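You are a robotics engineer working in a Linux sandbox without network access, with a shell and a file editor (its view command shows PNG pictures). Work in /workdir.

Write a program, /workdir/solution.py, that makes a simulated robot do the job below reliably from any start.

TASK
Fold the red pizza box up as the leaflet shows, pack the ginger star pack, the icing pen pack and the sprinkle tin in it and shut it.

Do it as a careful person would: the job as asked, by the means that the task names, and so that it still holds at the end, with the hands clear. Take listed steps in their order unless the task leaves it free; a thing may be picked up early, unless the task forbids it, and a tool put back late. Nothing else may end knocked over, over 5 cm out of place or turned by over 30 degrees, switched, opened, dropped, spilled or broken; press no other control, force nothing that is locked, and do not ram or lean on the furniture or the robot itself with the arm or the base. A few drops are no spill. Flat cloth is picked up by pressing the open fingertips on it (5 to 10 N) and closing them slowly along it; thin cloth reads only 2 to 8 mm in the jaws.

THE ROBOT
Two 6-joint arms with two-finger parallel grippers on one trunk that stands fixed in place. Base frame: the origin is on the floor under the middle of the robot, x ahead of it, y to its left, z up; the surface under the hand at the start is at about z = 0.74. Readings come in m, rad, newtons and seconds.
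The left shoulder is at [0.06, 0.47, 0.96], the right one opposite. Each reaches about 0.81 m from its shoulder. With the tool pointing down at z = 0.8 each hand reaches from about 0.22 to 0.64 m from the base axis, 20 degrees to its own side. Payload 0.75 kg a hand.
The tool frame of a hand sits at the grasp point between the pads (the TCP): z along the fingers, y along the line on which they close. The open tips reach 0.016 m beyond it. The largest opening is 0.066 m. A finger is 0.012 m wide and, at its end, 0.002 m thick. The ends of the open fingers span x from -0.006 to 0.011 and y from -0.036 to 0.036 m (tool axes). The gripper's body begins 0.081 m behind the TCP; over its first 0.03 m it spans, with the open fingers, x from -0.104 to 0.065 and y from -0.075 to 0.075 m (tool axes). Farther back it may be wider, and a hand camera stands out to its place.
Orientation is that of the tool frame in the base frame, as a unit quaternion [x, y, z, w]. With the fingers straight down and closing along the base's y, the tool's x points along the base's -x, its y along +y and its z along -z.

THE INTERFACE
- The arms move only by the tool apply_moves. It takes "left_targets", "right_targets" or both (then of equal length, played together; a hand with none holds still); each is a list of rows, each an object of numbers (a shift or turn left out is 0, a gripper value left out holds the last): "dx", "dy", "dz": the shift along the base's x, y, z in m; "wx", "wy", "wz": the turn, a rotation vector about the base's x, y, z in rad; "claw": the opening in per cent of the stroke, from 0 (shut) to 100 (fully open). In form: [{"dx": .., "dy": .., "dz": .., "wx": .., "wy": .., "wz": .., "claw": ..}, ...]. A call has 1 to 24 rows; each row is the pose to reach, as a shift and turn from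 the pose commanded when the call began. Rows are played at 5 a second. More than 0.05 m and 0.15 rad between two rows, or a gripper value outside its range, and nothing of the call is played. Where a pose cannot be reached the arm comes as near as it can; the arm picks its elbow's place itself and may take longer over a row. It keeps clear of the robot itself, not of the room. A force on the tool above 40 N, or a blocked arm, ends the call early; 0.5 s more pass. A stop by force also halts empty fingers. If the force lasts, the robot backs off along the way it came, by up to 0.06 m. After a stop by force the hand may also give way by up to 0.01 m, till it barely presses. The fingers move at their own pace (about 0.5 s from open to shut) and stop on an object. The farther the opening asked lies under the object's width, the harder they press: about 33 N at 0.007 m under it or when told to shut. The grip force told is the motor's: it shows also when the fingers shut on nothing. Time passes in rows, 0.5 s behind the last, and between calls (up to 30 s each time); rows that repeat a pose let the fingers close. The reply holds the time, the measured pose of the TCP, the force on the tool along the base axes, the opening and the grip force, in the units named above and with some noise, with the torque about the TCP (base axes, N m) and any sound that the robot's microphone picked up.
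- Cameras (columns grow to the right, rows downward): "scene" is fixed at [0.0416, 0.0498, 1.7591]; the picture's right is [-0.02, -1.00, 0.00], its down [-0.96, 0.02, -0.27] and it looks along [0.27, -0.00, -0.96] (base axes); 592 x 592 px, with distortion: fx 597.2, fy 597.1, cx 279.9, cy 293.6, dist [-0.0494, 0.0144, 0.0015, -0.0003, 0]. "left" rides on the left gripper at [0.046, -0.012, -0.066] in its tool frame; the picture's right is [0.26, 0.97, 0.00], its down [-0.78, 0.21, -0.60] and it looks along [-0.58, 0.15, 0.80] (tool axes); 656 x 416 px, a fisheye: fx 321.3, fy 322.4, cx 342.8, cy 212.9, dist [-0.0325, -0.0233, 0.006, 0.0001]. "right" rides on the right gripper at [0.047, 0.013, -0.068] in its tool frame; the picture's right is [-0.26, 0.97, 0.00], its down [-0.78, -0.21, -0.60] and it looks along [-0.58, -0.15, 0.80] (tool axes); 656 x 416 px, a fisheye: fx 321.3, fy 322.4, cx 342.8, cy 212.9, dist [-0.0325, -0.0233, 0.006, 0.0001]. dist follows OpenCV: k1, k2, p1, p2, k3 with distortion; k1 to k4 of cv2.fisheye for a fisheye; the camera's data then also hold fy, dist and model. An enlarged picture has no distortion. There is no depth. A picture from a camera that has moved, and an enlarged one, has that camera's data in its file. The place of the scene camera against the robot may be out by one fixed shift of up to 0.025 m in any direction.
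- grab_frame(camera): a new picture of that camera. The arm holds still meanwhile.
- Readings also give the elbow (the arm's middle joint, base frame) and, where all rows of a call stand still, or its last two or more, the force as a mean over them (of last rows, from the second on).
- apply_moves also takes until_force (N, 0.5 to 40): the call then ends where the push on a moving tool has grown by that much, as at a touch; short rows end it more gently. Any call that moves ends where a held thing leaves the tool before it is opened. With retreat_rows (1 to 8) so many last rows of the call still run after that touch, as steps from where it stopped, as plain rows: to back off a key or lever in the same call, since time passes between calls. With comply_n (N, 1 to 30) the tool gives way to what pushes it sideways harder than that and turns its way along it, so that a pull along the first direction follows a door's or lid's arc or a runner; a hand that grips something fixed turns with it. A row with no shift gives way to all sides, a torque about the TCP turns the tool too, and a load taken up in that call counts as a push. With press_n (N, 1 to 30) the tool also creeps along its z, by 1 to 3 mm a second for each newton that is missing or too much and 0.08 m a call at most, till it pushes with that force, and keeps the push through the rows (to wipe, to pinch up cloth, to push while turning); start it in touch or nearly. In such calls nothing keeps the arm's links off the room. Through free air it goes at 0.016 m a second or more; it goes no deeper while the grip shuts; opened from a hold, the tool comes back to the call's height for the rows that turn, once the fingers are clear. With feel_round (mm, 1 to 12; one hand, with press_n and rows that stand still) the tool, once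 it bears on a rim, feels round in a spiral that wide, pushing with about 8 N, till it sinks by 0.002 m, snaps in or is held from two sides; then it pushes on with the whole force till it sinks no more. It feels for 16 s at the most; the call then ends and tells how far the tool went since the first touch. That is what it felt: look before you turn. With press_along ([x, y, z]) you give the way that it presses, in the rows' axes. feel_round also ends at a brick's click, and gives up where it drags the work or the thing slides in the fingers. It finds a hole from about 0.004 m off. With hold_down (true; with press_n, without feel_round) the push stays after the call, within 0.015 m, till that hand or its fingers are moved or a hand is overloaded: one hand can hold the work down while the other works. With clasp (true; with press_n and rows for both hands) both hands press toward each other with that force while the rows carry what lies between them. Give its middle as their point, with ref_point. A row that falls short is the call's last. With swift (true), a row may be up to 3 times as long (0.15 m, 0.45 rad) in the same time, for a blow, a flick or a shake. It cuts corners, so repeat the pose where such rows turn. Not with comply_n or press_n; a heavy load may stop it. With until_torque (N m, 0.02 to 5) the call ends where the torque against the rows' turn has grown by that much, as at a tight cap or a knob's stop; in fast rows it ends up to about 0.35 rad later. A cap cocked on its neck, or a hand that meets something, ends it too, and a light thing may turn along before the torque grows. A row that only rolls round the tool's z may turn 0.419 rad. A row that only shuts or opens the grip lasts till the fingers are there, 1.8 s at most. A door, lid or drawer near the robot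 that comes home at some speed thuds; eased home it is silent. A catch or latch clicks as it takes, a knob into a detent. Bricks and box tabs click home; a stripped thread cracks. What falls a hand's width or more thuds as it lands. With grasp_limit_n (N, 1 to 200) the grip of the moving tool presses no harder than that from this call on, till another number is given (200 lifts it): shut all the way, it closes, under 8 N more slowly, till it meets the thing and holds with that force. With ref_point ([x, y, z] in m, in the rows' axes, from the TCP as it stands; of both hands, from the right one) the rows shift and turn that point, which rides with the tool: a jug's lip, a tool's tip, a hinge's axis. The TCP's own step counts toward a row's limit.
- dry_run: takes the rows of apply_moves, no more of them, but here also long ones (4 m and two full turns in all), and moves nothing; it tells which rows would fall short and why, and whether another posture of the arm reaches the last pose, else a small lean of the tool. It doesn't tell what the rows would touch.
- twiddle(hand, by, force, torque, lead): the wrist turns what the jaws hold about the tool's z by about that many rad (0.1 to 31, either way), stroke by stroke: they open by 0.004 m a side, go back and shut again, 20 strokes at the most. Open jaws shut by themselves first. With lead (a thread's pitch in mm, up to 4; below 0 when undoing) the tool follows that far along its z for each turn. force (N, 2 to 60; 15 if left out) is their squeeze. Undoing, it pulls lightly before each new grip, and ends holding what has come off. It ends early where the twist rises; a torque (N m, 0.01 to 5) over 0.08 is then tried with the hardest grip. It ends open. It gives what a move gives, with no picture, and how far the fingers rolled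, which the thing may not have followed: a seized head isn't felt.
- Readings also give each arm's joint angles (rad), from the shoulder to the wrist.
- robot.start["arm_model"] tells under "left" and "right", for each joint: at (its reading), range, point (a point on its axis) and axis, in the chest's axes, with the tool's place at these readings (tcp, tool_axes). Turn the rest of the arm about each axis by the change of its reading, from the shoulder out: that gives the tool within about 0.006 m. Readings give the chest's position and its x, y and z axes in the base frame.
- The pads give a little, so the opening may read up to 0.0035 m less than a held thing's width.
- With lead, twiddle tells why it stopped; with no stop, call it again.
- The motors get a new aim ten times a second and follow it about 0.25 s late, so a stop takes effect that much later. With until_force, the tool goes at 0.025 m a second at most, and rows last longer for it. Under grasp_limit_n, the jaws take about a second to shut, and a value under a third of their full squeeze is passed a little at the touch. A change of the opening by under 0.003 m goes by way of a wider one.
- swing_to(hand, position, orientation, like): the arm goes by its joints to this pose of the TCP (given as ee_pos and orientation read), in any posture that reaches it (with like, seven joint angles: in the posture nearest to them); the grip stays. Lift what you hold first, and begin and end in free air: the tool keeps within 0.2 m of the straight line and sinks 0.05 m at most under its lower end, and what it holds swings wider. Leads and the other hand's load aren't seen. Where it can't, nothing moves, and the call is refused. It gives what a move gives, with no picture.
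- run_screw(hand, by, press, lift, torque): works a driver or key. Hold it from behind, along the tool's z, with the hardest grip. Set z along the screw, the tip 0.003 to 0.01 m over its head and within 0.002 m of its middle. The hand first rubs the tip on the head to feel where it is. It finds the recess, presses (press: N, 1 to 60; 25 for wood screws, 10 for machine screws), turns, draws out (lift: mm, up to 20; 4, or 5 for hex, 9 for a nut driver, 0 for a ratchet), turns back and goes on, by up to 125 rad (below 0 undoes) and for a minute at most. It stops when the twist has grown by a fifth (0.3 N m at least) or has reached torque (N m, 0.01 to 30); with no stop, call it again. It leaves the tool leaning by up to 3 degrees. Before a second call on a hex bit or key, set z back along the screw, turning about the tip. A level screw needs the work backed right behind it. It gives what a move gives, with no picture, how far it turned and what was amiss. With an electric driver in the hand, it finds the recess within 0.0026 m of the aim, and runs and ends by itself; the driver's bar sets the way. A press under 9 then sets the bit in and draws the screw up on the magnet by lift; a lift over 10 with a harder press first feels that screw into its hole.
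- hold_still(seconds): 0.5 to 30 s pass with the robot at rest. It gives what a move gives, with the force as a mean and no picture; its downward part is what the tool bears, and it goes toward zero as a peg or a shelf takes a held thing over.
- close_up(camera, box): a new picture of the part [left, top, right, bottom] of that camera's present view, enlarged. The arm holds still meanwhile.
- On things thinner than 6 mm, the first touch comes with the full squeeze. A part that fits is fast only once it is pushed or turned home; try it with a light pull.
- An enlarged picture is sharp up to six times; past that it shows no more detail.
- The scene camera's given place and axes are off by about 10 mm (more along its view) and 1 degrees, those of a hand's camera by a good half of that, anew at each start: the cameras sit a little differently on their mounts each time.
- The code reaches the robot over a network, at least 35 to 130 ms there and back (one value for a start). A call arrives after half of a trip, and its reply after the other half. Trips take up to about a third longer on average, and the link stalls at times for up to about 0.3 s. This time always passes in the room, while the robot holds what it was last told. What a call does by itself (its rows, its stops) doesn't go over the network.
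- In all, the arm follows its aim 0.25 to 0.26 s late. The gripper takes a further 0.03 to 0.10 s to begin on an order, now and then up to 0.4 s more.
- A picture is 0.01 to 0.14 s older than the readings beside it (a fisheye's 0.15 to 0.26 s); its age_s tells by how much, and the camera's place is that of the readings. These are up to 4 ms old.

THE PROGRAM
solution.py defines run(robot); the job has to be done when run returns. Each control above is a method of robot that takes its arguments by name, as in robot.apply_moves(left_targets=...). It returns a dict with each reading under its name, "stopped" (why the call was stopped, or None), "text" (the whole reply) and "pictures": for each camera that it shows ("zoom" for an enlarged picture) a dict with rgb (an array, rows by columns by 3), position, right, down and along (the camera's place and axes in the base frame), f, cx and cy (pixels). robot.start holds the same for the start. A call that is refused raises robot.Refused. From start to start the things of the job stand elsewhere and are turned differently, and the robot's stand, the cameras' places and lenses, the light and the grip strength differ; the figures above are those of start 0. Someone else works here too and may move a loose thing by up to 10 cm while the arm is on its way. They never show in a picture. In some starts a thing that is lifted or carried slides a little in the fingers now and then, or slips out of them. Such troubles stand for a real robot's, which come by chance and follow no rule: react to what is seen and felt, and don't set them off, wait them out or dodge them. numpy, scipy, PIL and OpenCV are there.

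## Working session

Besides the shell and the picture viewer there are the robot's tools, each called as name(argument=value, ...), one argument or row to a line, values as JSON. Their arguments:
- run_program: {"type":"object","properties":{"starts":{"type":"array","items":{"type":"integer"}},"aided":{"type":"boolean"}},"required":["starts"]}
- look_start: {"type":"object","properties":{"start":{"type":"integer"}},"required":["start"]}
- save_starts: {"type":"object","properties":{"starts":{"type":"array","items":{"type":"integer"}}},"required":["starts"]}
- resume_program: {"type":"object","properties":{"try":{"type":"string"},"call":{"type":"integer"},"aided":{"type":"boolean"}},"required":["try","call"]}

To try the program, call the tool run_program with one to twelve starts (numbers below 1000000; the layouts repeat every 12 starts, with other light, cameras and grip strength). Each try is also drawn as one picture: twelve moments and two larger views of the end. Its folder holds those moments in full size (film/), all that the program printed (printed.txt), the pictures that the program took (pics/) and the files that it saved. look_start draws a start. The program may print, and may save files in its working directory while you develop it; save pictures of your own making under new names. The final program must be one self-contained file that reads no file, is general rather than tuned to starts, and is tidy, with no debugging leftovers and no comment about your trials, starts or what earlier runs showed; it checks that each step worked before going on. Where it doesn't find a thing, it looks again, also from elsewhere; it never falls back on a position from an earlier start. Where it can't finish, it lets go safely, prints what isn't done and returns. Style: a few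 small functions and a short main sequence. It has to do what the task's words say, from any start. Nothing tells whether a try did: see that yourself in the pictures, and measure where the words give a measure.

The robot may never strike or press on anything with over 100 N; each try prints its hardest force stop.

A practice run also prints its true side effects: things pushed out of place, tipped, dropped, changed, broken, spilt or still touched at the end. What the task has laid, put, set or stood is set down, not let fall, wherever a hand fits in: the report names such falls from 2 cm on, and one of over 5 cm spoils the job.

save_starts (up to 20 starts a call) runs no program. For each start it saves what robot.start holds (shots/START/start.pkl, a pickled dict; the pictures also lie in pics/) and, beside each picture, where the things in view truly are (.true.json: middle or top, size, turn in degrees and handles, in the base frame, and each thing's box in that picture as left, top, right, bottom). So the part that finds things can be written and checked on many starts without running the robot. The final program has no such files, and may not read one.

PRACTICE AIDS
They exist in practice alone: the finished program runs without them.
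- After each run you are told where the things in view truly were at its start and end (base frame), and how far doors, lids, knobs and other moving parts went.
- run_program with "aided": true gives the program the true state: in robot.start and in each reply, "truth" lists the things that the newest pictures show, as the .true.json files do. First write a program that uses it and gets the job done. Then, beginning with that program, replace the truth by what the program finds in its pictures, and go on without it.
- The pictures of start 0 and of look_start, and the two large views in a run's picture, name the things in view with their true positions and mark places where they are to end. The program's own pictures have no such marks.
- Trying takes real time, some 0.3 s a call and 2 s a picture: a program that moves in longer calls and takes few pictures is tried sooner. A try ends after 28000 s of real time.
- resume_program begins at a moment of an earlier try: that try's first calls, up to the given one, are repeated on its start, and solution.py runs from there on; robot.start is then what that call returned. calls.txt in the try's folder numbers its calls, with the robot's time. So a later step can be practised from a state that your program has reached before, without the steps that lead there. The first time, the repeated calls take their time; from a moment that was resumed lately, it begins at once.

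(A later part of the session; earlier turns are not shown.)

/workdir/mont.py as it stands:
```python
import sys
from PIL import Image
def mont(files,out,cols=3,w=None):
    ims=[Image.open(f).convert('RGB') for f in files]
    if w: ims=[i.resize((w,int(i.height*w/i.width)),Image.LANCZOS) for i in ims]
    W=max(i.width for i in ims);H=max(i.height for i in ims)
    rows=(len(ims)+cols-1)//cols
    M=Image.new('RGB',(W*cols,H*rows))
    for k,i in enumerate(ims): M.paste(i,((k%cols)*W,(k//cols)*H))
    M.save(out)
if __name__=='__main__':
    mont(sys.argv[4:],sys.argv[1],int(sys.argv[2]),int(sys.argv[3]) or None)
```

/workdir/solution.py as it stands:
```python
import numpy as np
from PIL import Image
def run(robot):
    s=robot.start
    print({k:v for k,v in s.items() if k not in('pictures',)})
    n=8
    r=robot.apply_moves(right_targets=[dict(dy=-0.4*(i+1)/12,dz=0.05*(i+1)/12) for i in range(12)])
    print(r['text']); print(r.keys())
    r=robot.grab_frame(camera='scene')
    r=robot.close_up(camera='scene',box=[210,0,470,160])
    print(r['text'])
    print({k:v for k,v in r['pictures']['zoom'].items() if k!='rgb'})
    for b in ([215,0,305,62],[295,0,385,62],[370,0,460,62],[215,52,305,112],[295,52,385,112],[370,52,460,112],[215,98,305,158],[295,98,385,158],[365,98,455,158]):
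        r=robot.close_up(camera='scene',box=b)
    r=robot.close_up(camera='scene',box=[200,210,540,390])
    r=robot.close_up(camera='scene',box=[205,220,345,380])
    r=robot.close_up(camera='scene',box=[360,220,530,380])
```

View /workdir/tmp/rect.png

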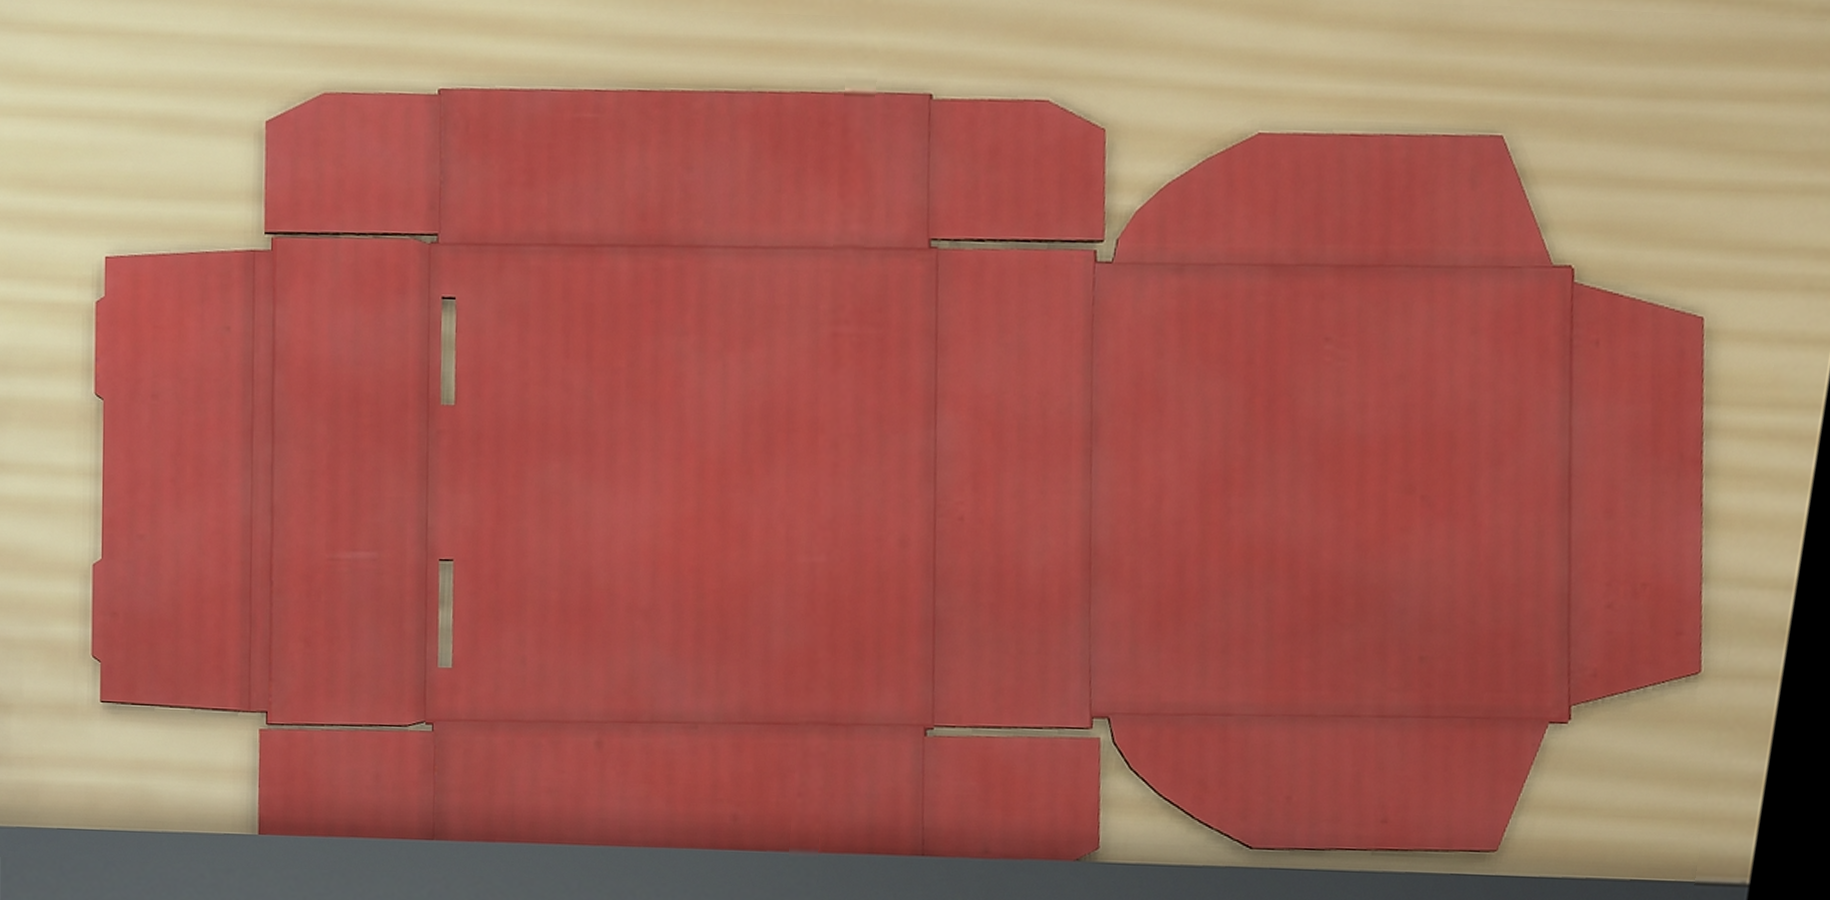

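```bash
cd /workdir; mkdir -p src
cat > src/base0.py <<'EOF'
import numpy as np, cv2, pickle
from scipy.spatial.transform import Rotation as Rot
np.set_printoptions(precision=4,suppress=True,linewidth=200)
A=lambda *a: np.array(a,float)
def unit(v): v=np.asarray(v,float); return v/np.linalg.norm(v)
def frame(z,y):
    z=unit(z); y=unit(y-z*np.dot(y,z)); return np.stack([np.cross(y,z),y,z],1)
def rot(axis,deg): return Rot.from_rotvec(unit(axis)*np.radians(deg)).as_matrix()
DOWN=frame(A(0,0,-1),A(0,1,0))
class Bot:
    def __init__(s,robot,cmd=None):
        s.r=robot; s.last=robot.start; s.log=[]
        s.cmd={h:s.pose(h) for h in('left','right')}
        s.claw={h:100 for h in s.cmd}
    def pose(s,h): return np.array(s.last[h+'_ee_pos']),Rot.from_quat(s.last[h+'_orientation']).as_matrix()
    def force(s,h): return np.array(s.last[h+'_ft_force'])
    def path(s,h,way,step,turn):
        p,R=s.cmd[h]; c=s.claw[h]; out=[]
        for w in way:
            q=p if w[0] is None else np.asarray(w[0],float); Q=R if len(w)<2 or w[1] is None else w[1]
            c=w[2] if len(w)>2 else c
            v=Rot.from_matrix(Q@R.T).as_rotvec()
            n=max(1,int(np.ceil(max(np.linalg.norm(q-p)/step,np.linalg.norm(v)/turn))))
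            for i in range(1,n+1): out.append((p+(q-p)*i/n,Rot.from_rotvec(v*i/n).as_matrix()@R,c))
            p,R=q,Q
        return out
    def move(s,left=None,right=None,step=.04,turn=.14,**kw):
        P={h:s.path(h,w,step,turn) for h,w in(('left',left),('right',right)) if w}
        n=max(map(len,P.values()))
        for h in P: P[h]+=[P[h][-1]]*(n-len(P[h]))
        for i in range(0,n,24):
            a={}
            for h in P:
                p0,R0=s.cmd[h]
                a[h+'_targets']=[dict(zip(('dx','dy','dz','wx','wy','wz','claw'),map(float,[*(p-p0),*Rot.from_matrix(R@R0.T).as_rotvec(),c]))) for p,R,c in P[h][i:i+24]]
            s.last=s.r.apply_moves(**a,**kw)
            for h in P:
                p,R,c=P[h][i:i+24][-1]; s.cmd[h]=(p,R); s.claw[h]=c
            if s.last['stopped']:
                print('STOP',s.last['stopped'])
                for h in P: s.cmd[h]=s.pose(h)
                break
        return s.last
    def show(s,h,tag=''):
        p,R=s.pose(h); q,Q=s.cmd[h]
        print(tag,h,'p',(p*1e3).round(1),'p-cmd',((p-q)*1e3).round(1),'dR',np.degrees(Rot.from_matrix(R@Q.T).as_rotvec()).round(1),'F',s.force(h),'w',s.last[h+'_grip_width'],'t',s.last['time_s'])
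    def zoom(s,P,half):
        c=s.r.start['pictures'].get('scene') or s.scene
        d=np.asarray(P)-c['position']; z=d@c['along']
        u=c['cx']+c['f']*(d@c['right'])/z; v=c['cy']+c['f']*(d@c['down'])/z; k=c['f']*half/z
        return s.r.close_up(camera='scene',box=[int(np.clip(x,0,592)) for x in(u-k,v-k,u+k,v+k)])
def truth(r): return {t['name'].replace('red pizza box ',''):t for t in (r['truth']['things'] if isinstance(r['truth'],dict) else r['truth'])}
EOF
cat > src/e1.py <<'EOF'
def run(robot):
    b=Bot(robot)
    print(type(robot.start['truth']))
    R=frame(A(0,1,0),A(1,0,0))
    R=frame(A(1,0,0),A(0,1,0))
    P=A(.5,-.2,1.2)
    b.move(right=[(P,R)]); b.show('right')
    b.zoom(P-A(.06,0,0),.11)
    b.move(right=[(P,R,0),(P,R,0)]); b.show('right')
    b.zoom(P-A(.06,0,0),.11)
    R2=rot(A(1,0,0),90)@R
    b.move(right=[(P,R2,0)]); b.show('right')
    b.zoom(P-A(.06,0,0),.11)
    b.zoom(P-A(.1,0,0),.2)
    P=A(.33,-.06,.85)
    b.move(right=[(A(.4,-.2,1.0),DOWN),(P,DOWN)]); b.show('right')
    robot.grab_frame(camera='right')
    for k in range(3):
        b.last=robot.hold_still(seconds=1); b.show('right','still')
    for z in(.80,.78,.77,.765,.76,.755,.75,.745,.74,.735,.73):
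        b.move(right=[(A(.33,-.06,z),DOWN)]); b.show('right',z)
    robot.grab_frame(camera='right')
    for z in(.74,.75,.76,.77,.78):
        b.move(right=[(A(.33,-.06,z),DOWN)]); b.show('right',z)
    for d in (1,2,3,4,6,8,10,8,6,4,2,0,-2,-4):
        b.move(right=[(A(.33+d/1e3,-.06+d/1e3,.78),DOWN)]); b.show('right',d)
    r=b.move(right=[(A(.33,-.06,.72),DOWN)],until_force=5,step=.005); print(r['text'])
    b.show('right')
    r=b.move(right=[(None,None)]); b.show('right')
    r=b.move(right=[(b.cmd['right'][0]+A(0,0,.04),None)]); b.show('right')
    r=b.move(right=[(None,None,100)]*3); b.show('right')
    robot.grab_frame(camera='right')
EOF
cat src/base0.py src/e1.py > solution.py
```

```text
(no output)
```

run_program(
  starts=[0],
)

```text
start 0: the program crashed; ended at 0 s after 0 calls; force stops 0; side effects: none; picture: runs/004_start0/film.png
truly, at the start (base frame, m): red pizza box middle [0.315, -0.044, 0.741], turned -179.0 degrees; ginger star pack middle [0.548, 0.277, 0.753], turned -11.0 degrees; red pizza box inside top [0.315, -0.046, 0.743], turned -179.0 degrees; icing pen pack middle [0.316, 0.277, 0.75], turned -98.0 degrees; sprinkle tin middle [0.231, 0.228, 0.753], turned -39.0 degrees; red pizza box left side middle [0.423, -0.041, 0.741], turned to -0.0 degrees (shut 90.0, open 0.0); red pizza box front wall middle [0.312, 0.069, 0.741], turned to -0.0 degrees (shut 90.0, open 0.0); red pizza box left front ear middle [0.42, 0.071, 0.741], turned to -0.0 degrees (shut 90.0, open 0.0); red pizza box wall top middle [0.311, 0.099, 0.741], turned to -0.0 degrees (shut 90.0, open 0.0); red pizza box back wall middle [0.317, -0.157, 0.741], turned to -0.0 degrees (shut 90.0, open 0.0); red pizza box right side middle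 [0.206, -0.046, 0.741], turned to -0.0 degrees (shut 90.0, open 0.0); red pizza box left back ear middle [0.425, -0.154, 0.741], turned to 0.0 degrees (shut 90.0, open 0.0); red pizza box inner wall middle [0.311, 0.129, 0.741], turned to -0.0 degrees (shut 90.0, open 0.0); red pizza box right front ear middle [0.204, 0.066, 0.741], turned to -0.0 degrees (shut 90.0, open 0.0); red pizza box right back ear middle [0.209, -0.159, 0.741], turned to 0.0 degrees (shut 90.0, open 0.0); red pizza box lid middle [0.32, -0.265, 0.741], turned to 0.0 degrees (shut 90.0, open 0.0)
truly, at the end (base frame, m): red pizza box middle [0.315, -0.044, 0.741], turned -179.0 degrees; ginger star pack middle [0.548, 0.277, 0.753], turned -11.0 degrees; red pizza box inside top [0.315, -0.046, 0.743], turned -179.0 degrees; icing pen pack middle [0.316, 0.277, 0.75], turned -98.0 degrees; sprinkle tin middle [0.231, 0.228, 0.753], turned -39.0 degrees; red pizza box left side middle [0.423, -0.041, 0.741], turned to -0.0 degrees (shut 90.0, open 0.0); red pizza box front wall middle [0.312, 0.069, 0.741], turned to -0.0 degrees (shut 90.0, open 0.0); red pizza box left front ear middle [0.42, 0.071, 0.741], turned to -0.0 degrees (shut 90.0, open 0.0); red pizza box wall top middle [0.311, 0.099, 0.741], turned to -0.0 degrees (shut 90.0, open 0.0); red pizza box back wall middle [0.317, -0.157, 0.741], turned to -0.0 degrees (shut 90.0, open 0.0); red pizza box right side middle [0.206, -0.046, 0.741], turned to -0.0 degrees (shut 90.0, open 0.0); red pizza box left back ear middle [0.425, -0.154, 0.741], turned to 0.0 degrees (shut 90.0, open 0.0); red pizza box inner wall middle [0.311, 0.129, 0.741], turned to -0.0 degrees (shut 90.0, open 0.0); red pizza box right front ear middle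 [0.204, 0.066, 0.741], turned to -0.0 degrees (shut 90.0, open 0.0); red pizza box right back ear middle [0.209, -0.159, 0.741], turned to 0.0 degrees (shut 90.0, open 0.0); red pizza box lid middle [0.32, -0.265, 0.741], turned to 0.0 degrees (shut 90.0, open 0.0)
truly, parts that move: red pizza box left side turns from 90 (shut) to 0 (open) degrees: -0 at the start, -0 to -0 on the way, -0 at the end; red pizza box front wall turns from 90 (shut) to 0 (open) degrees: -0 at the start, -0 to -0 on the way, -0 at the end; red pizza box left front ear turns from 90 (shut) to 0 (open) degrees: -0 at the start, -0 to -0 on the way, -0 at the end; red pizza box wall top turns from 90 (shut) to 0 (open) degrees: -0 at the start, -0 to -0 on the way, -0 at the end; red pizza box back wall turns from 90 (shut) to 0 (open) degrees: -0 at the start, -0 to -0 on the way, -0 at the end; red pizza box right side turns from 90 (shut) to 0 (open) degrees: -0 at the start, -0 to -0 on the way, -0 at the end; red pizza box left back ear turns from 90 (shut) to 0 (open) degrees: 0 at the start, 0 to 0 on the way, 0 at the end; red pizza box inner wall turns from 90 (shut) to 0 (open) degrees: -0 at the start, -0 to -0 on the way, -0 at the end
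Traceback (most recent call last):
  File "solution.py", line 55, in run
    print(type(robot.start['truth']))
               ~~~~~~~~~~~^^^^^^^^^
KeyError: 'truth'
```

run_program(
  starts=[0],
  aided=true,
)

```text
start 0: the program ran to its end; ended at 48 s after 48 calls; force stops 0; side effects: none; picture: runs/005_start0/film.png
truly, at the start (base frame, m): red pizza box middle [0.315, -0.044, 0.741], turned -179.0 degrees; ginger star pack middle [0.548, 0.277, 0.753], turned -11.0 degrees; red pizza box inside top [0.315, -0.046, 0.743], turned -179.0 degrees; icing pen pack middle [0.316, 0.277, 0.75], turned -98.0 degrees; sprinkle tin middle [0.231, 0.228, 0.753], turned -39.0 degrees; red pizza box left side middle [0.423, -0.041, 0.741], turned to -0.0 degrees (shut 90.0, open 0.0); red pizza box front wall middle [0.312, 0.069, 0.741], turned to -0.0 degrees (shut 90.0, open 0.0); red pizza box left front ear middle [0.42, 0.071, 0.741], turned to -0.0 degrees (shut 90.0, open 0.0); red pizza box wall top middle [0.311, 0.099, 0.741], turned to -0.0 degrees (shut 90.0, open 0.0); red pizza box back wall middle [0.317, -0.157, 0.741], turned to -0.0 degrees (shut 90.0, open 0.0); red pizza box right side middle [0.206, -0.046, 0.741], turned to -0.0 degrees (shut 90.0, open 0.0); red pizza box left back ear middle [0.425, -0.154, 0.741], turned to 0.0 degrees (shut 90.0, open 0.0); red pizza box inner wall middle [0.311, 0.129, 0.741], turned to -0.0 degrees (shut 90.0, open 0.0); red pizza box right front ear middle [0.204, 0.066, 0.741], turned to -0.0 degrees (shut 90.0, open 0.0); red pizza box right back ear middle [0.209, -0.159, 0.741], turned to 0.0 degrees (shut 90.0, open 0.0); red pizza box lid middle [0.32, -0.265, 0.741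], turned to 0.0 degrees (shut 90.0, open 0.0)
truly, at the end (base frame, m): red pizza box middle [0.314, -0.044, 0.741], turned -179.0 degrees; ginger star pack middle [0.548, 0.277, 0.753], turned -11.0 degrees; red pizza box inside top [0.314, -0.046, 0.743], turned -179.0 degrees; icing pen pack middle [0.316, 0.277, 0.75], turned -98.0 degrees; sprinkle tin middle [0.231, 0.228, 0.753], turned -39.0 degrees; red pizza box back wall middle [0.317, -0.157, 0.741], turned to 0.0 degrees (shut 90.0, open 0.0); red pizza box left side middle [0.422, -0.041, 0.742], turned to 0.0 degrees (shut 90.0, open 0.0); red pizza box right side middle [0.206, -0.046, 0.742], turned to 0.0 degrees (shut 90.0, open 0.0); red pizza box front wall middle [0.312, 0.069, 0.742], turned to 0.0 degrees (shut 90.0, open 0.0); red pizza box left back ear middle [0.425, -0.154, 0.742], turned to 0.1 degrees (shut 90.0, open 0.0); red pizza box right back ear middle [0.209, -0.159, 0.742], turned to 0.0 degrees (shut 90.0, open 0.0); red pizza box wall top middle [0.311, 0.099, 0.742], turned to -0.0 degrees (shut 90.0, open 0.0); red pizza box left front ear middle [0.42, 0.071, 0.742], turned to -0.0 degrees (shut 90.0, open 0.0); red pizza box right front ear middle [0.204, 0.066, 0.742], turned to -0.0 degrees (shut 90.0, open 0.0); red pizza box inner wall middle [0.31, 0.129, 0.742], turned to -0.0 degrees (shut 90.0, open 0.0); red pizza box lid middle [0.319, -0.265, 0.741], turned to -0.0 degrees (shut 90.0, open 0.0)
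truly, parts that move: red pizza box left side turns from 90 (shut) to 0 (open) degrees: -0 at the start, -0 to -0 on the way, 0 at the end; red pizza box front wall turns from 90 (shut) to 0 (open) degrees: -0 at the start, -0 to -0 on the way, 0 at the end; red pizza box left front ear turns from 90 (shut) to 0 (open) degrees: -0 at the start, -0 to -0 on the way, -0 at the end; red pizza box wall top turns from 90 (shut) to 0 (open) degrees: -0 at the start, -0 to -0 on the way, -0 at the end; red pizza box back wall turns from 90 (shut) to 0 (open) degrees: -0 at the start, -0 to 0.1 on the way, 0 at the end; red pizza box right side turns from 90 (shut) to 0 (open) degrees: -0 at the start, -0 to -0 on the way, 0 at the end; red pizza box left back ear turns from 90 (shut) to 0 (open) degrees: 0 at the start, 0 to 0.1 on the way, 0.1 at the end; red pizza box inner wall turns from 90 (shut) to 0 (open) degrees: -0 at the start, -0 to -0 on the way, -0 at the end
 -56.2 785. ] p-cmd [-5.  -4.2  5. ] dR [ 0.1  0.1 17.9] F [-3.5 -5.7  0.6] w 0.0002 t 35.6
10 right p [334.5 -53.5 785. ] p-cmd [-5.5 -3.5  5. ] dR [ 0.1  0.1 17.9] F [-3.8 -5.7  1.1] w 0.0002 t 36.5
8 right p [335.  -52.7 785.1] p-cmd [-3.  -0.7  5.1] dR [ 0.3  0.  17.9] F [ 1.2 -0.6  0.7] w 0.0002 t 37.3
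6 right p [333.1 -56.  781.4] p-cmd [-2.9 -2.   1.4] dR [ 0.   0.3 17.9] F [ 2.9  4.8 -1.8] w 0.0002 t 38.1
4 right p [330.5 -60.2 777. ] p-cmd [-3.5 -4.2 -3. ] dR [-0.5  0.7 17.9] F [ 4.5  6.7 -2.7] w 0.0002 t 38.9
2 right p [329.  -62.3 776.8] p-cmd [-3.  -4.3 -3.2] dR [-0.5  0.7 17.9] F [ 3.9  6.2 -3.9] w 0.0002 t 39.7
0 right p [327.6 -64.5 776.9] p-cmd [-2.4 -4.5 -3.1] dR [-0.5  0.7 17.9] F [ 4.8  6.5 -2.9] w 0.0002 t 40.5
-2 right p [325.6 -67.7 777. ] p-cmd [-2.4 -5.7 -3. ] dR [-0.5  0.7 17.9] F [ 3.8  5.8 -2.4] w 0.0002 t 41.3
-4 right p [324.2 -69.7 776.2] p-cmd [-1.8 -5.7 -3.8] dR [-0.5  0.7 17.9] F [ 4.9  5.3 -2.5] w 0.0002 t 42.1
STOP stopped in row 8 (right hand): the force on the tool changed by as much as was asked; the commanded pose now lies on the row's line, as far along as the tool got
time_s: 44.3
left_ee_pos: [0.4597, 0.3638, 1.0275]
left_orientation: [0.0, 1.0, 0.004, -0.01]
left_ft_force: [0.4, 0.1, -0.2]
left_ft_torque: [-0.02, 0.0, -0.01]
left_grip_width: 0.0658
left_gripper_force: 0.0
left_joint angles: [0.262, 0.201, 0.0, 1.419, -0.003, 1.543, 0.26]
left_elbow: [0.174, 0.4389, 1.2444]
right_ee_pos: [0.3249, -0.0686, 0.7577]
right_orientation: [-0.156, 0.988, -0.001, -0.003]
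right_ft_force: [-0.5, -0.4, -1.8]
right_ft_torque: [0.02, 0.01, -0.03]
right_grip_width: 0.0002
right_gripper_force: 24.0
right_joint angles: [0.986, 0.738, 0.0, 1.496, 0.003, 0.916, 0.67]
right_elbow: [0.1942, -0.2649, 1.1434]
right joints allow a turn about the tool's z of: [2.269, -3.665]
chest position: [-0.0001, -0.0002, 0.9603]
chest axes: [[1.0, 0.0, 0.0], [0.0, 1.0, 0.0], [0.0, 0.0, 1.0]]
stopped in row 8 (right hand): the force on the tool changed by as much as was asked; the commanded pose now lies on the row's line, as far along as the tool got
 right p [324.9 -68.6 757.7] p-cmd [0. 0. 0.] dR [0. 0. 0.] F [-0.5 -0.4 -1.8] w 0.0002 t 44.3
 right p [324.9 -68.6 757.8] p-cmd [0.  0.  0.1] dR [0. 0. 0.] F [-0.2 -0.3 -0.3] w 0.0002 t 45.1
 right p [323.7 -69.6 789.6] p-cmd [-1.2 -1.  -8.1] dR [-0.9  0.6  0.1] F [-0.7 -0.1 -3.4] w 0.0002 t 46.1
 right p [324.6 -68.5 792. ] p-cmd [-0.3  0.1 -5.7] dR [-0.5  0.3  0.1] F [ 2.3  3.8 -2.6] w 0.0662 t 47.7
```

```bash
cd /workdir; d=$(ls -d runs/*|tail -1); echo $d; cat $d/printed.txt | cut -c1-170; ls $d/pics | grep png | tr '\n' ' '; python3 mont.py tmp/m.png 3 0 $(ls $d/pics/*.png | tail -n +4)
```

```text
runs/005_start0
<class 'list'>
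 right p [ 503.3 -191.8 1196. ] p-cmd [ 3.3  8.2 -4. ] dR [-0.9  1.1  1.2] F [3.9 4.6 1.3] w 0.0662 t 3.0
 right p [ 502.8 -191.5 1196.6] p-cmd [ 2.8  8.5 -3.4] dR [-1.2  0.6  1.7] F [2.1 4.4 0. ] w 0.0002 t 4.7
 right p [ 503.  -199.5 1200.3] p-cmd [3.  0.5 0.3] dR [-19.2  -0.1  -0.7] F [-1.  -2.6 -2.3] w 0.0002 t 7.5
 right p [326.9 -64.4 856.1] p-cmd [-3.1 -4.4  6.1] dR [-0.1  0.3 18.2] F [-3.8 -5.8 -0.1] w 0.0002 t 12.6
still right p [327.3 -63.3 856.2] p-cmd [-2.7 -3.3  6.2] dR [ 0.1  0.3 18.1] F [-4.5 -4.9 -0.1] w 0.0002 t 14.3
still right p [327.4 -63.1 856.3] p-cmd [-2.6 -3.1  6.3] dR [ 0.1  0.2 18.1] F [-3.  -5.1  1.4] w 0.0002 t 15.9
still right p [327.5 -62.8 856.3] p-cmd [-2.5 -2.8  6.3] dR [ 0.1  0.2 18.1] F [-2.8 -4.9  1.3] w 0.0002 t 17.5
0.8 right p [329.6 -60.6 810.1] p-cmd [-0.4 -0.6 10.1] dR [ 0.7 -0.3 18.1] F [0.9 1.9 1.8] w 0.0002 t 18.5
0.78 right p [330.  -60.7 789. ] p-cmd [ 0.  -0.7  9. ] dR [ 0.7 -0.5 18.1] F [1.6 1.  1.1] w 0.0002 t 19.3
0.77 right p [330.  -60.8 779.5] p-cmd [ 0.  -0.8  9.5] dR [ 0.7 -0.3 17.9] F [0.5 1.1 1.6] w 0.0002 t 20.1
0.765 right p [329.9 -60.7 773.9] p-cmd [-0.1 -0.7  8.9] dR [ 0.7 -0.3 17.9] F [0.4 1.5 2. ] w 0.0002 t 20.9
0.76 right p [329.7 -61.5 769.4] p-cmd [-0.3 -1.5  9.4] dR [ 0.7 -0.3 17.9] F [1.3 0.7 2.9] w 0.0002 t 21.8
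0.755 right p [329.8 -61.5 764.3] p-cmd [-0.2 -1.5  9.3] dR [ 0.7 -0.3 17.9] F [ 0.6 -0.2  2.1] w 0.0002 t 22.6
0.75 right p [329.8 -61.7 759.5] p-cmd [-0.2 -1.7  9.5] dR [ 0.7 -0.3 17.9] F [0.6 0.6 2.4] w 0.0002 t 23.4
0.745 right p [329.7 -61.6 757. ] p-cmd [-0.3 -1.6 12. ] dR [ 0.7 -0.3 17.9] F [-0.1 -0.9  7.5] w 0.0002 t 24.2
0.74 right p [329.9 -61.5 757. ] p-cmd [-0.1 -1.5 17. ] dR [ 0.7 -0.5 17.9] F [-3.3 -5.  15.1] w 0.0002 t 25.0
0.735 right p [330.  -61.4 756.9] p-cmd [ 0.  -1.4 21.9] dR [ 0.7 -0.5 17.9] F [-5.2 -8.8 21.5] w 0.0002 t 25.8
0.73 right p [330.8 -60.4 756.6] p-cmd [ 0.8 -0.4 26.6] dR [ 0.9 -0.7 17.9] F [ -7.5 -11.9  27.4] w 0.0002 t 26.6
0.74 right p [330.7 -60.3 756.7] p-cmd [ 0.7 -0.3 16.7] dR [ 0.9 -0.7 17.9] F [-3.2 -6.1 14.5] w 0.0002 t 27.5
0.75 right p [329.9 -60.9 757.3] p-cmd [-0.1 -0.9  7.3] dR [ 0.8 -0.5 17.9] F [1.5 2.5 1.9] w 0.0002 t 28.4
0.76 right p [327.1 -65.2 757.1] p-cmd [-2.9 -5.2 -2.9] dR [-0.2  0.5 17.9] F [ 3.1  6.2 -3.1] w 0.0002 t 29.2
0.77 right p [326.1 -66.4 764.5] p-cmd [-3.9 -6.4 -5.5] dR [-0.7  0.8 17.9] F [ 1.6  3.6 -3.6] w 0.0002 t 30.0
0.78 right p [326.3 -66.  775.9] p-cmd [-3.7 -6.  -4.1] dR [-0.5  0.7 17.9] F [ 1.8  4.  -3.9] w 0.0002 t 30.8
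1 right p [325.8 -66.6 776.2] p-cmd [-5.2 -7.6 -3.8] dR [-0.7  0.9 17.9] F [-1.6 -0.9 -2.4] w 0.0002 t 31.6
2 right p [327.2 -64.9 778.5] p-cmd [-4.8 -6.9 -1.5] dR [-0.6  0.7 17.9] F [-1.5 -0.9 -3.1] w 0.0002 t 32.4
3 right p [328.1 -63.3 779.9] p-cmd [-4.9 -6.3 -0.1] dR [-0.2  0.6 17.9] F [-2.8 -2.9 -1.2] w 0.0002 t 33.2
4 right p [329.  -62.1 781.5] p-cmd [-5.  -6.1  1.5] dR [-0.1  0.5 17.9] F [-2.3 -4.4 -0.7] w 0.0002 t 34.0
6 right p [331.1 -58.9 785.2] p-cmd [-4.9 -4.9  5.2] dR [ 0.1  0.2 17.9] F [-3.6 -6.2  0.8] w 0.0002 t 34.8
8 right p [333.  -56.2 785. ] p-cmd [-5.  -4.2  5. ] dR [ 0.1  0.1 17.9] F [-3.5 -5.7  0.6] w 0.0002 t 35.6
10 right p [334.5 -53.5 785. ] p-cmd [-5.5 -3.5  5. ] dR [ 0.1  0.1 17.9] F [-3.8 -5.7  1.1] w 0.0002 t 36.5
8 right p [335.  -52.7 785.1] p-cmd [-3.  -0.7  5.1] dR [ 0.3  0.  17.9] F [ 1.2 -0.6  0.7] w 0.0002 t 37.3
6 right p [333.1 -56.  781.4] p-cmd [-2.9 -2.   1.4] dR [ 0.   0.3 17.9] F [ 2.9  4.8 -1.8] w 0.0002 t 38.1
4 right p [330.5 -60.2 777. ] p-cmd [-3.5 -4.2 -3. ] dR [-0.5  0.7 17.9] F [ 4.5  6.7 -2.7] w 0.0002 t 38.9
2 right p [329.  -62.3 776.8] p-cmd [-3.  -4.3 -3.2] dR [-0.5  0.7 17.9] F [ 3.9  6.2 -3.9] w 0.0002 t 39.7
0 right p [327.6 -64.5 776.9] p-cmd [-2.4 -4.5 -3.1] dR [-0.5  0.7 17.9] F [ 4.8  6.5 -2.9] w 0.0002 t 40.5
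-2 right p [325.6 -67.7 777. ] p-cmd [-2.4 -5.7 -3. ] dR [-0.5  0.7 17.9] F [ 3.8  5.8 -2.4] w 0.0002 t 41.3
-4 right p [324.2 -69.7 776.2] p-cmd [-1.8 -5.7 -3.8] dR [-0.5  0.7 17.9] F [ 4.9  5.3 -2.5] w 0.0002 t 42.1
STOP stopped in row 8 (right hand): the force on the tool changed by as much as was asked; the commanded pose now lies on the row's line, as far along as the tool got
time_s: 44.3
left_ee_pos: [0.4597, 0.3638, 1.0275]
left_orientation: [0.0, 1.0, 0.004, -0.01]
left_ft_force: [0.4, 0.1, -0.2]
left_ft_torque: [-0.02, 0.0, -0.01]
left_grip_width: 0.0658
left_gripper_force: 0.0
left_joint angles: [0.262, 0.201, 0.0, 1.419, -0.003, 1.543, 0.26]
left_elbow: [0.174, 0.4389, 1.2444]
right_ee_pos: [0.3249, -0.0686, 0.7577]
right_orientation: [-0.156, 0.988, -0.001, -0.003]
right_ft_force: [-0.5, -0.4, -1.8]
right_ft_torque: [0.02, 0.01, -0.03]
right_grip_width: 0.0002
right_gripper_force: 24.0
right_joint angles: [0.986, 0.738, 0.0, 1.496, 0.003, 0.916, 0.67]
right_elbow: [0.1942, -0.2649, 1.1434]
right joints allow a turn about the tool's z of: [2.269, -3.665]
chest position: [-0.0001, -0.0002, 0.9603]
chest axes: [[1.0, 0.0, 0.0], [0.0, 1.0, 0.0], [0.0, 0.0, 1.0]]
stopped in row 8 (right hand): the force on the tool changed by as much as was asked; the commanded pose now lies on the row's line, as far along as the tool got
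 right p [324.9 -68.6 757.7] p-cmd [0. 0. 0.] dR [0. 0. 0.] F [-0.5 -0.4 -1.8] w 0.0002 t 44.3
 right p [324.9 -68.6 757.8] p-cmd [0.  0.  0.1] dR [0. 0. 0.] F [-0.2 -0.3 -0.3] w 0.0002 t 45.1
 right p [323.7 -69.6 789.6] p-cmd [-1.2 -1.  -8.1] dR [-0.9  0.6  0.1] F [-0.7 -0.1 -3.4] w 0.0002 t 46.1
 right p [324.6 -68.5 792. ] p-cmd [-0.3  0.1 -5.7] dR [-0.5  0.3  0.1] F [ 2.3  3.8 -2.6] w 0.0662 t 47.7
000_left.png 000_right.png 000_scene.png 002_zoom.png 004_zoom.png 007_zoom.png 008_zoom.png 011_right.png 028_right.png 056_right.png 
```

View /workdir/tmp/m.png

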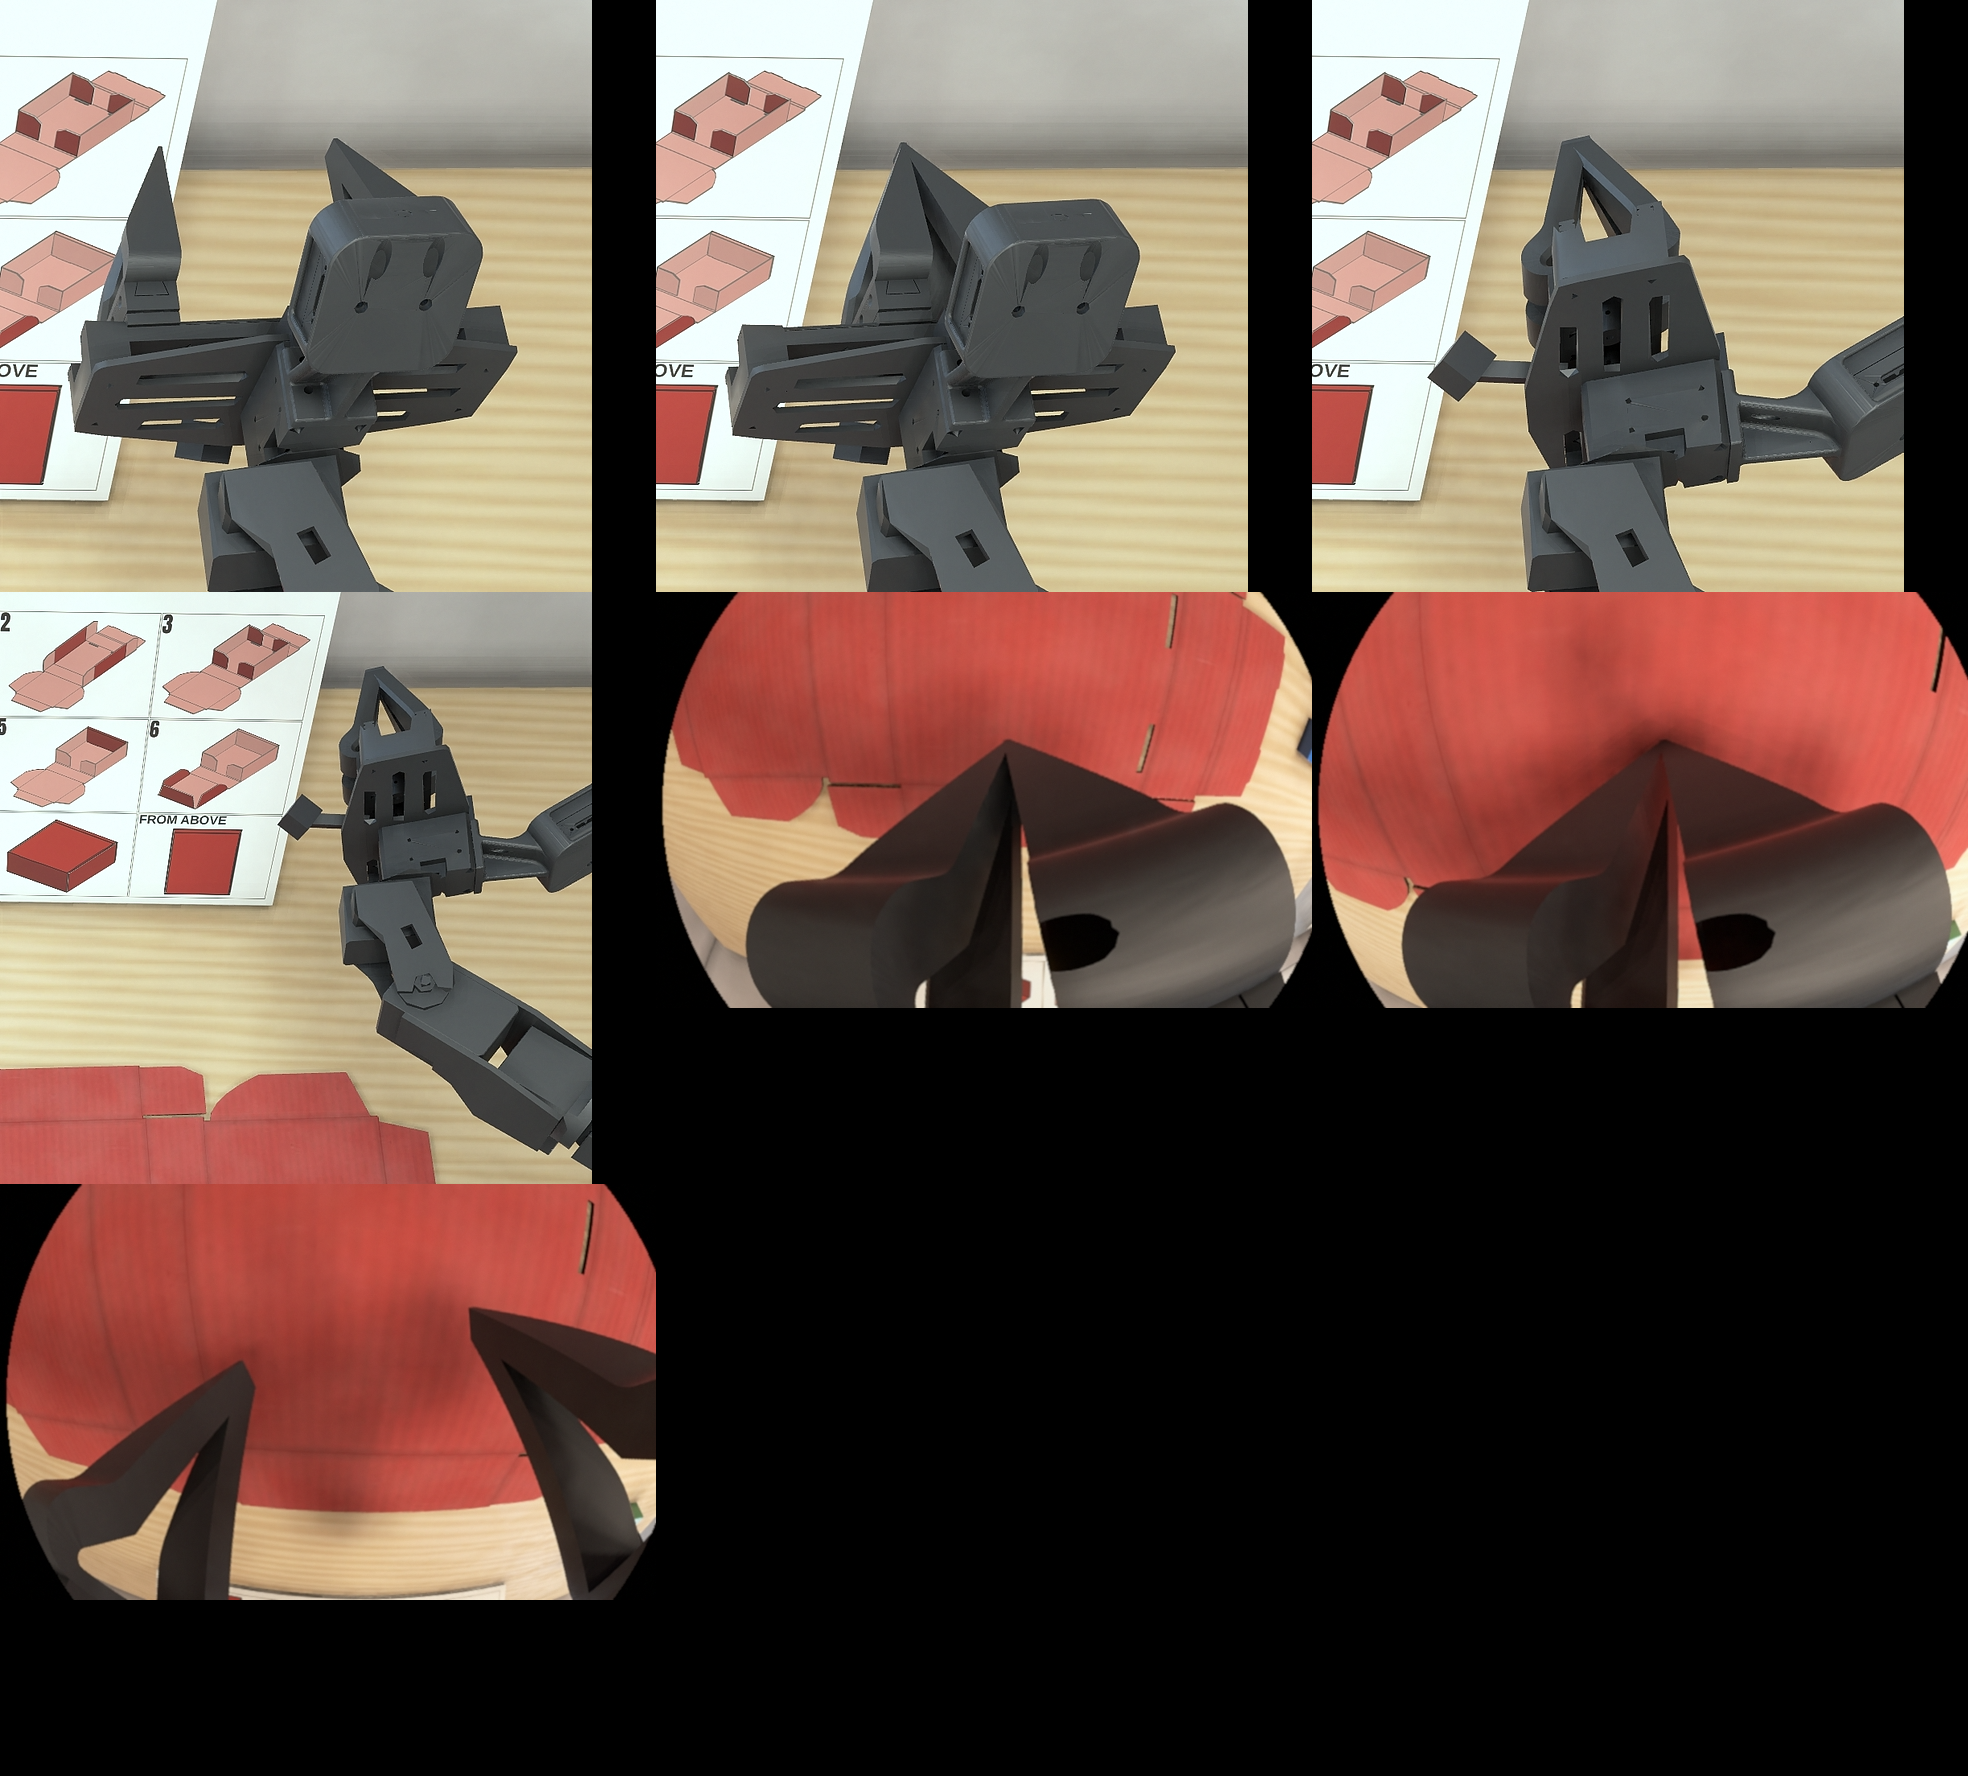

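```bash
cd /workdir
cat > src/kin.py <<'EOF'
SHOULDER={'left':A(.06,.47,.96),'right':A(.06,-.47,.96)}
def Rz(a): c,s=np.cos(a),np.sin(a); return np.array([[c,-s,0],[s,c,0],[0,0,1]])
def Ry(a): c,s=np.cos(a),np.sin(a); return np.array([[c,0,s],[0,1,0],[-s,0,c]])
UP=A(.05955,0,.3); LU=np.linalg.norm(UP); AU=np.arctan2(UP[0],UP[2])
QLO=A(-3.05,-1.81,.04,-3.05,-1.83,-3.05); QHI=A(3.05,1.22,3.1,3.05,2.19,3.05)
def fk(h,q):
    R1=Rz(q[0]); R2=R1@Ry(q[1]); R3=R2@Ry(q[2]); R=R3@Rz(q[3])@Ry(q[4])@Rz(q[5])
    return SHOULDER[h]+R2@UP+.3*R3[:,2]+.2*R[:,2],R
def ik(h,p,R):
    w=p-.2*R[:,2]-SHOULDER[h]; d=np.linalg.norm(w)
    if d>LU+.3-1e-4: return None
    q1=np.arctan2(w[1],w[0]); bend=np.arccos((d*d-LU*LU-.09)/(.6*LU))
    q2=np.arctan2(np.hypot(w[0],w[1]),w[2])-np.arctan2(.3*np.sin(bend),LU+.3*np.cos(bend))-AU
    q3=bend+AU; W=(Rz(q1)@Ry(q2+q3)).T@R
    return A(q1,q2,q3,np.arctan2(W[1,2],W[0,2]),np.arccos(np.clip(W[2,2],-1,1)),np.arctan2(W[2,1],-W[2,0]))
def jac(h,q):
    p,R=fk(h,q); J=np.zeros((6,6))
    for i in range(6):
        e=q.copy(); e[i]+=1e-5; p2,R2=fk(h,e)
        J[:3,i]=(p2-p)/1e-5; J[3:,i]=Rot.from_matrix(R2@R.T).as_rotvec()/1e-5
    return J
def joints(r,h):
    q=np.array(r[h+'_joint angles'])[[0,1,3,4,5,6]]
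    return q*A(-1,1,1,-1,1,-1) if h=='left' else q
EOF
cat > src/e2.py <<'EOF'
def run(robot):
    b=Bot(robot); rng=np.random.default_rng(1); log=[]
    T=truth(robot.start); c=np.array(T['red pizza box']['centre'])
    def rec(h,pic=False):
        r={k:v for k,v in b.last.items() if k not in('pictures','truth')}
        e=dict(h=h,cmd=b.cmd[h],r=r)
        if pic:
            robot.hold_still(seconds=.5)
            g=robot.grab_frame(camera=h); e['pic']=g['pictures'][h]; e['g']={k:v for k,v in g.items() if k not in('pictures',)}
        log.append(e)
        extra=[l for l in r['text'].split('\n') if not l.startswith(('left','right','time','chest'))]
        if extra: print(len(log),extra)
    home={'left':A(.3,.4,1.05),'right':A(.3,-.45,1.05)}
    b.move(left=[(home['left'],DOWN,60)],right=[(home['right'],DOWN,60)])
    for h in('right','left'):
        for k in range(14):
            while True:
                p=c+A(rng.uniform(-.06,.1),rng.uniform(-.1,.1)+(-.08 if h=='right' else .08),rng.uniform(.06,.16))
                R=rot(A(*rng.normal(size=2),0),rng.uniform(0,40))@rot(A(0,0,1),rng.uniform(-70,70))@DOWN
                q=ik(h,p,R)
                if q is not None and q[2]>.5 and q[1]<1.1 and .4<q[4]<1.6 and abs(q[3])<1.3 and abs(q[5])<2.5 and (p-.2*R[:,2])[0]>.28: break
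            b.move(**{h:[(p,R)]}); rec(h,True)
            for j in range(4):
                s=[.02,.01,.005,.02][j]
                p2=p+rng.normal(size=3)*s*A(1,1,.7); R2=rot(rng.normal(size=3),s*250)@R
                b.move(**{h:[(p2,R2)]},step=.01); rec(h)
        b.move(**{h:[(home[h],DOWN)]}); rec(h)
    pickle.dump((T,log),open('log.pkl','wb'))
EOF
cat src/base0.py src/kin.py src/e2.py > solution.py
```

```text
(no output)
```

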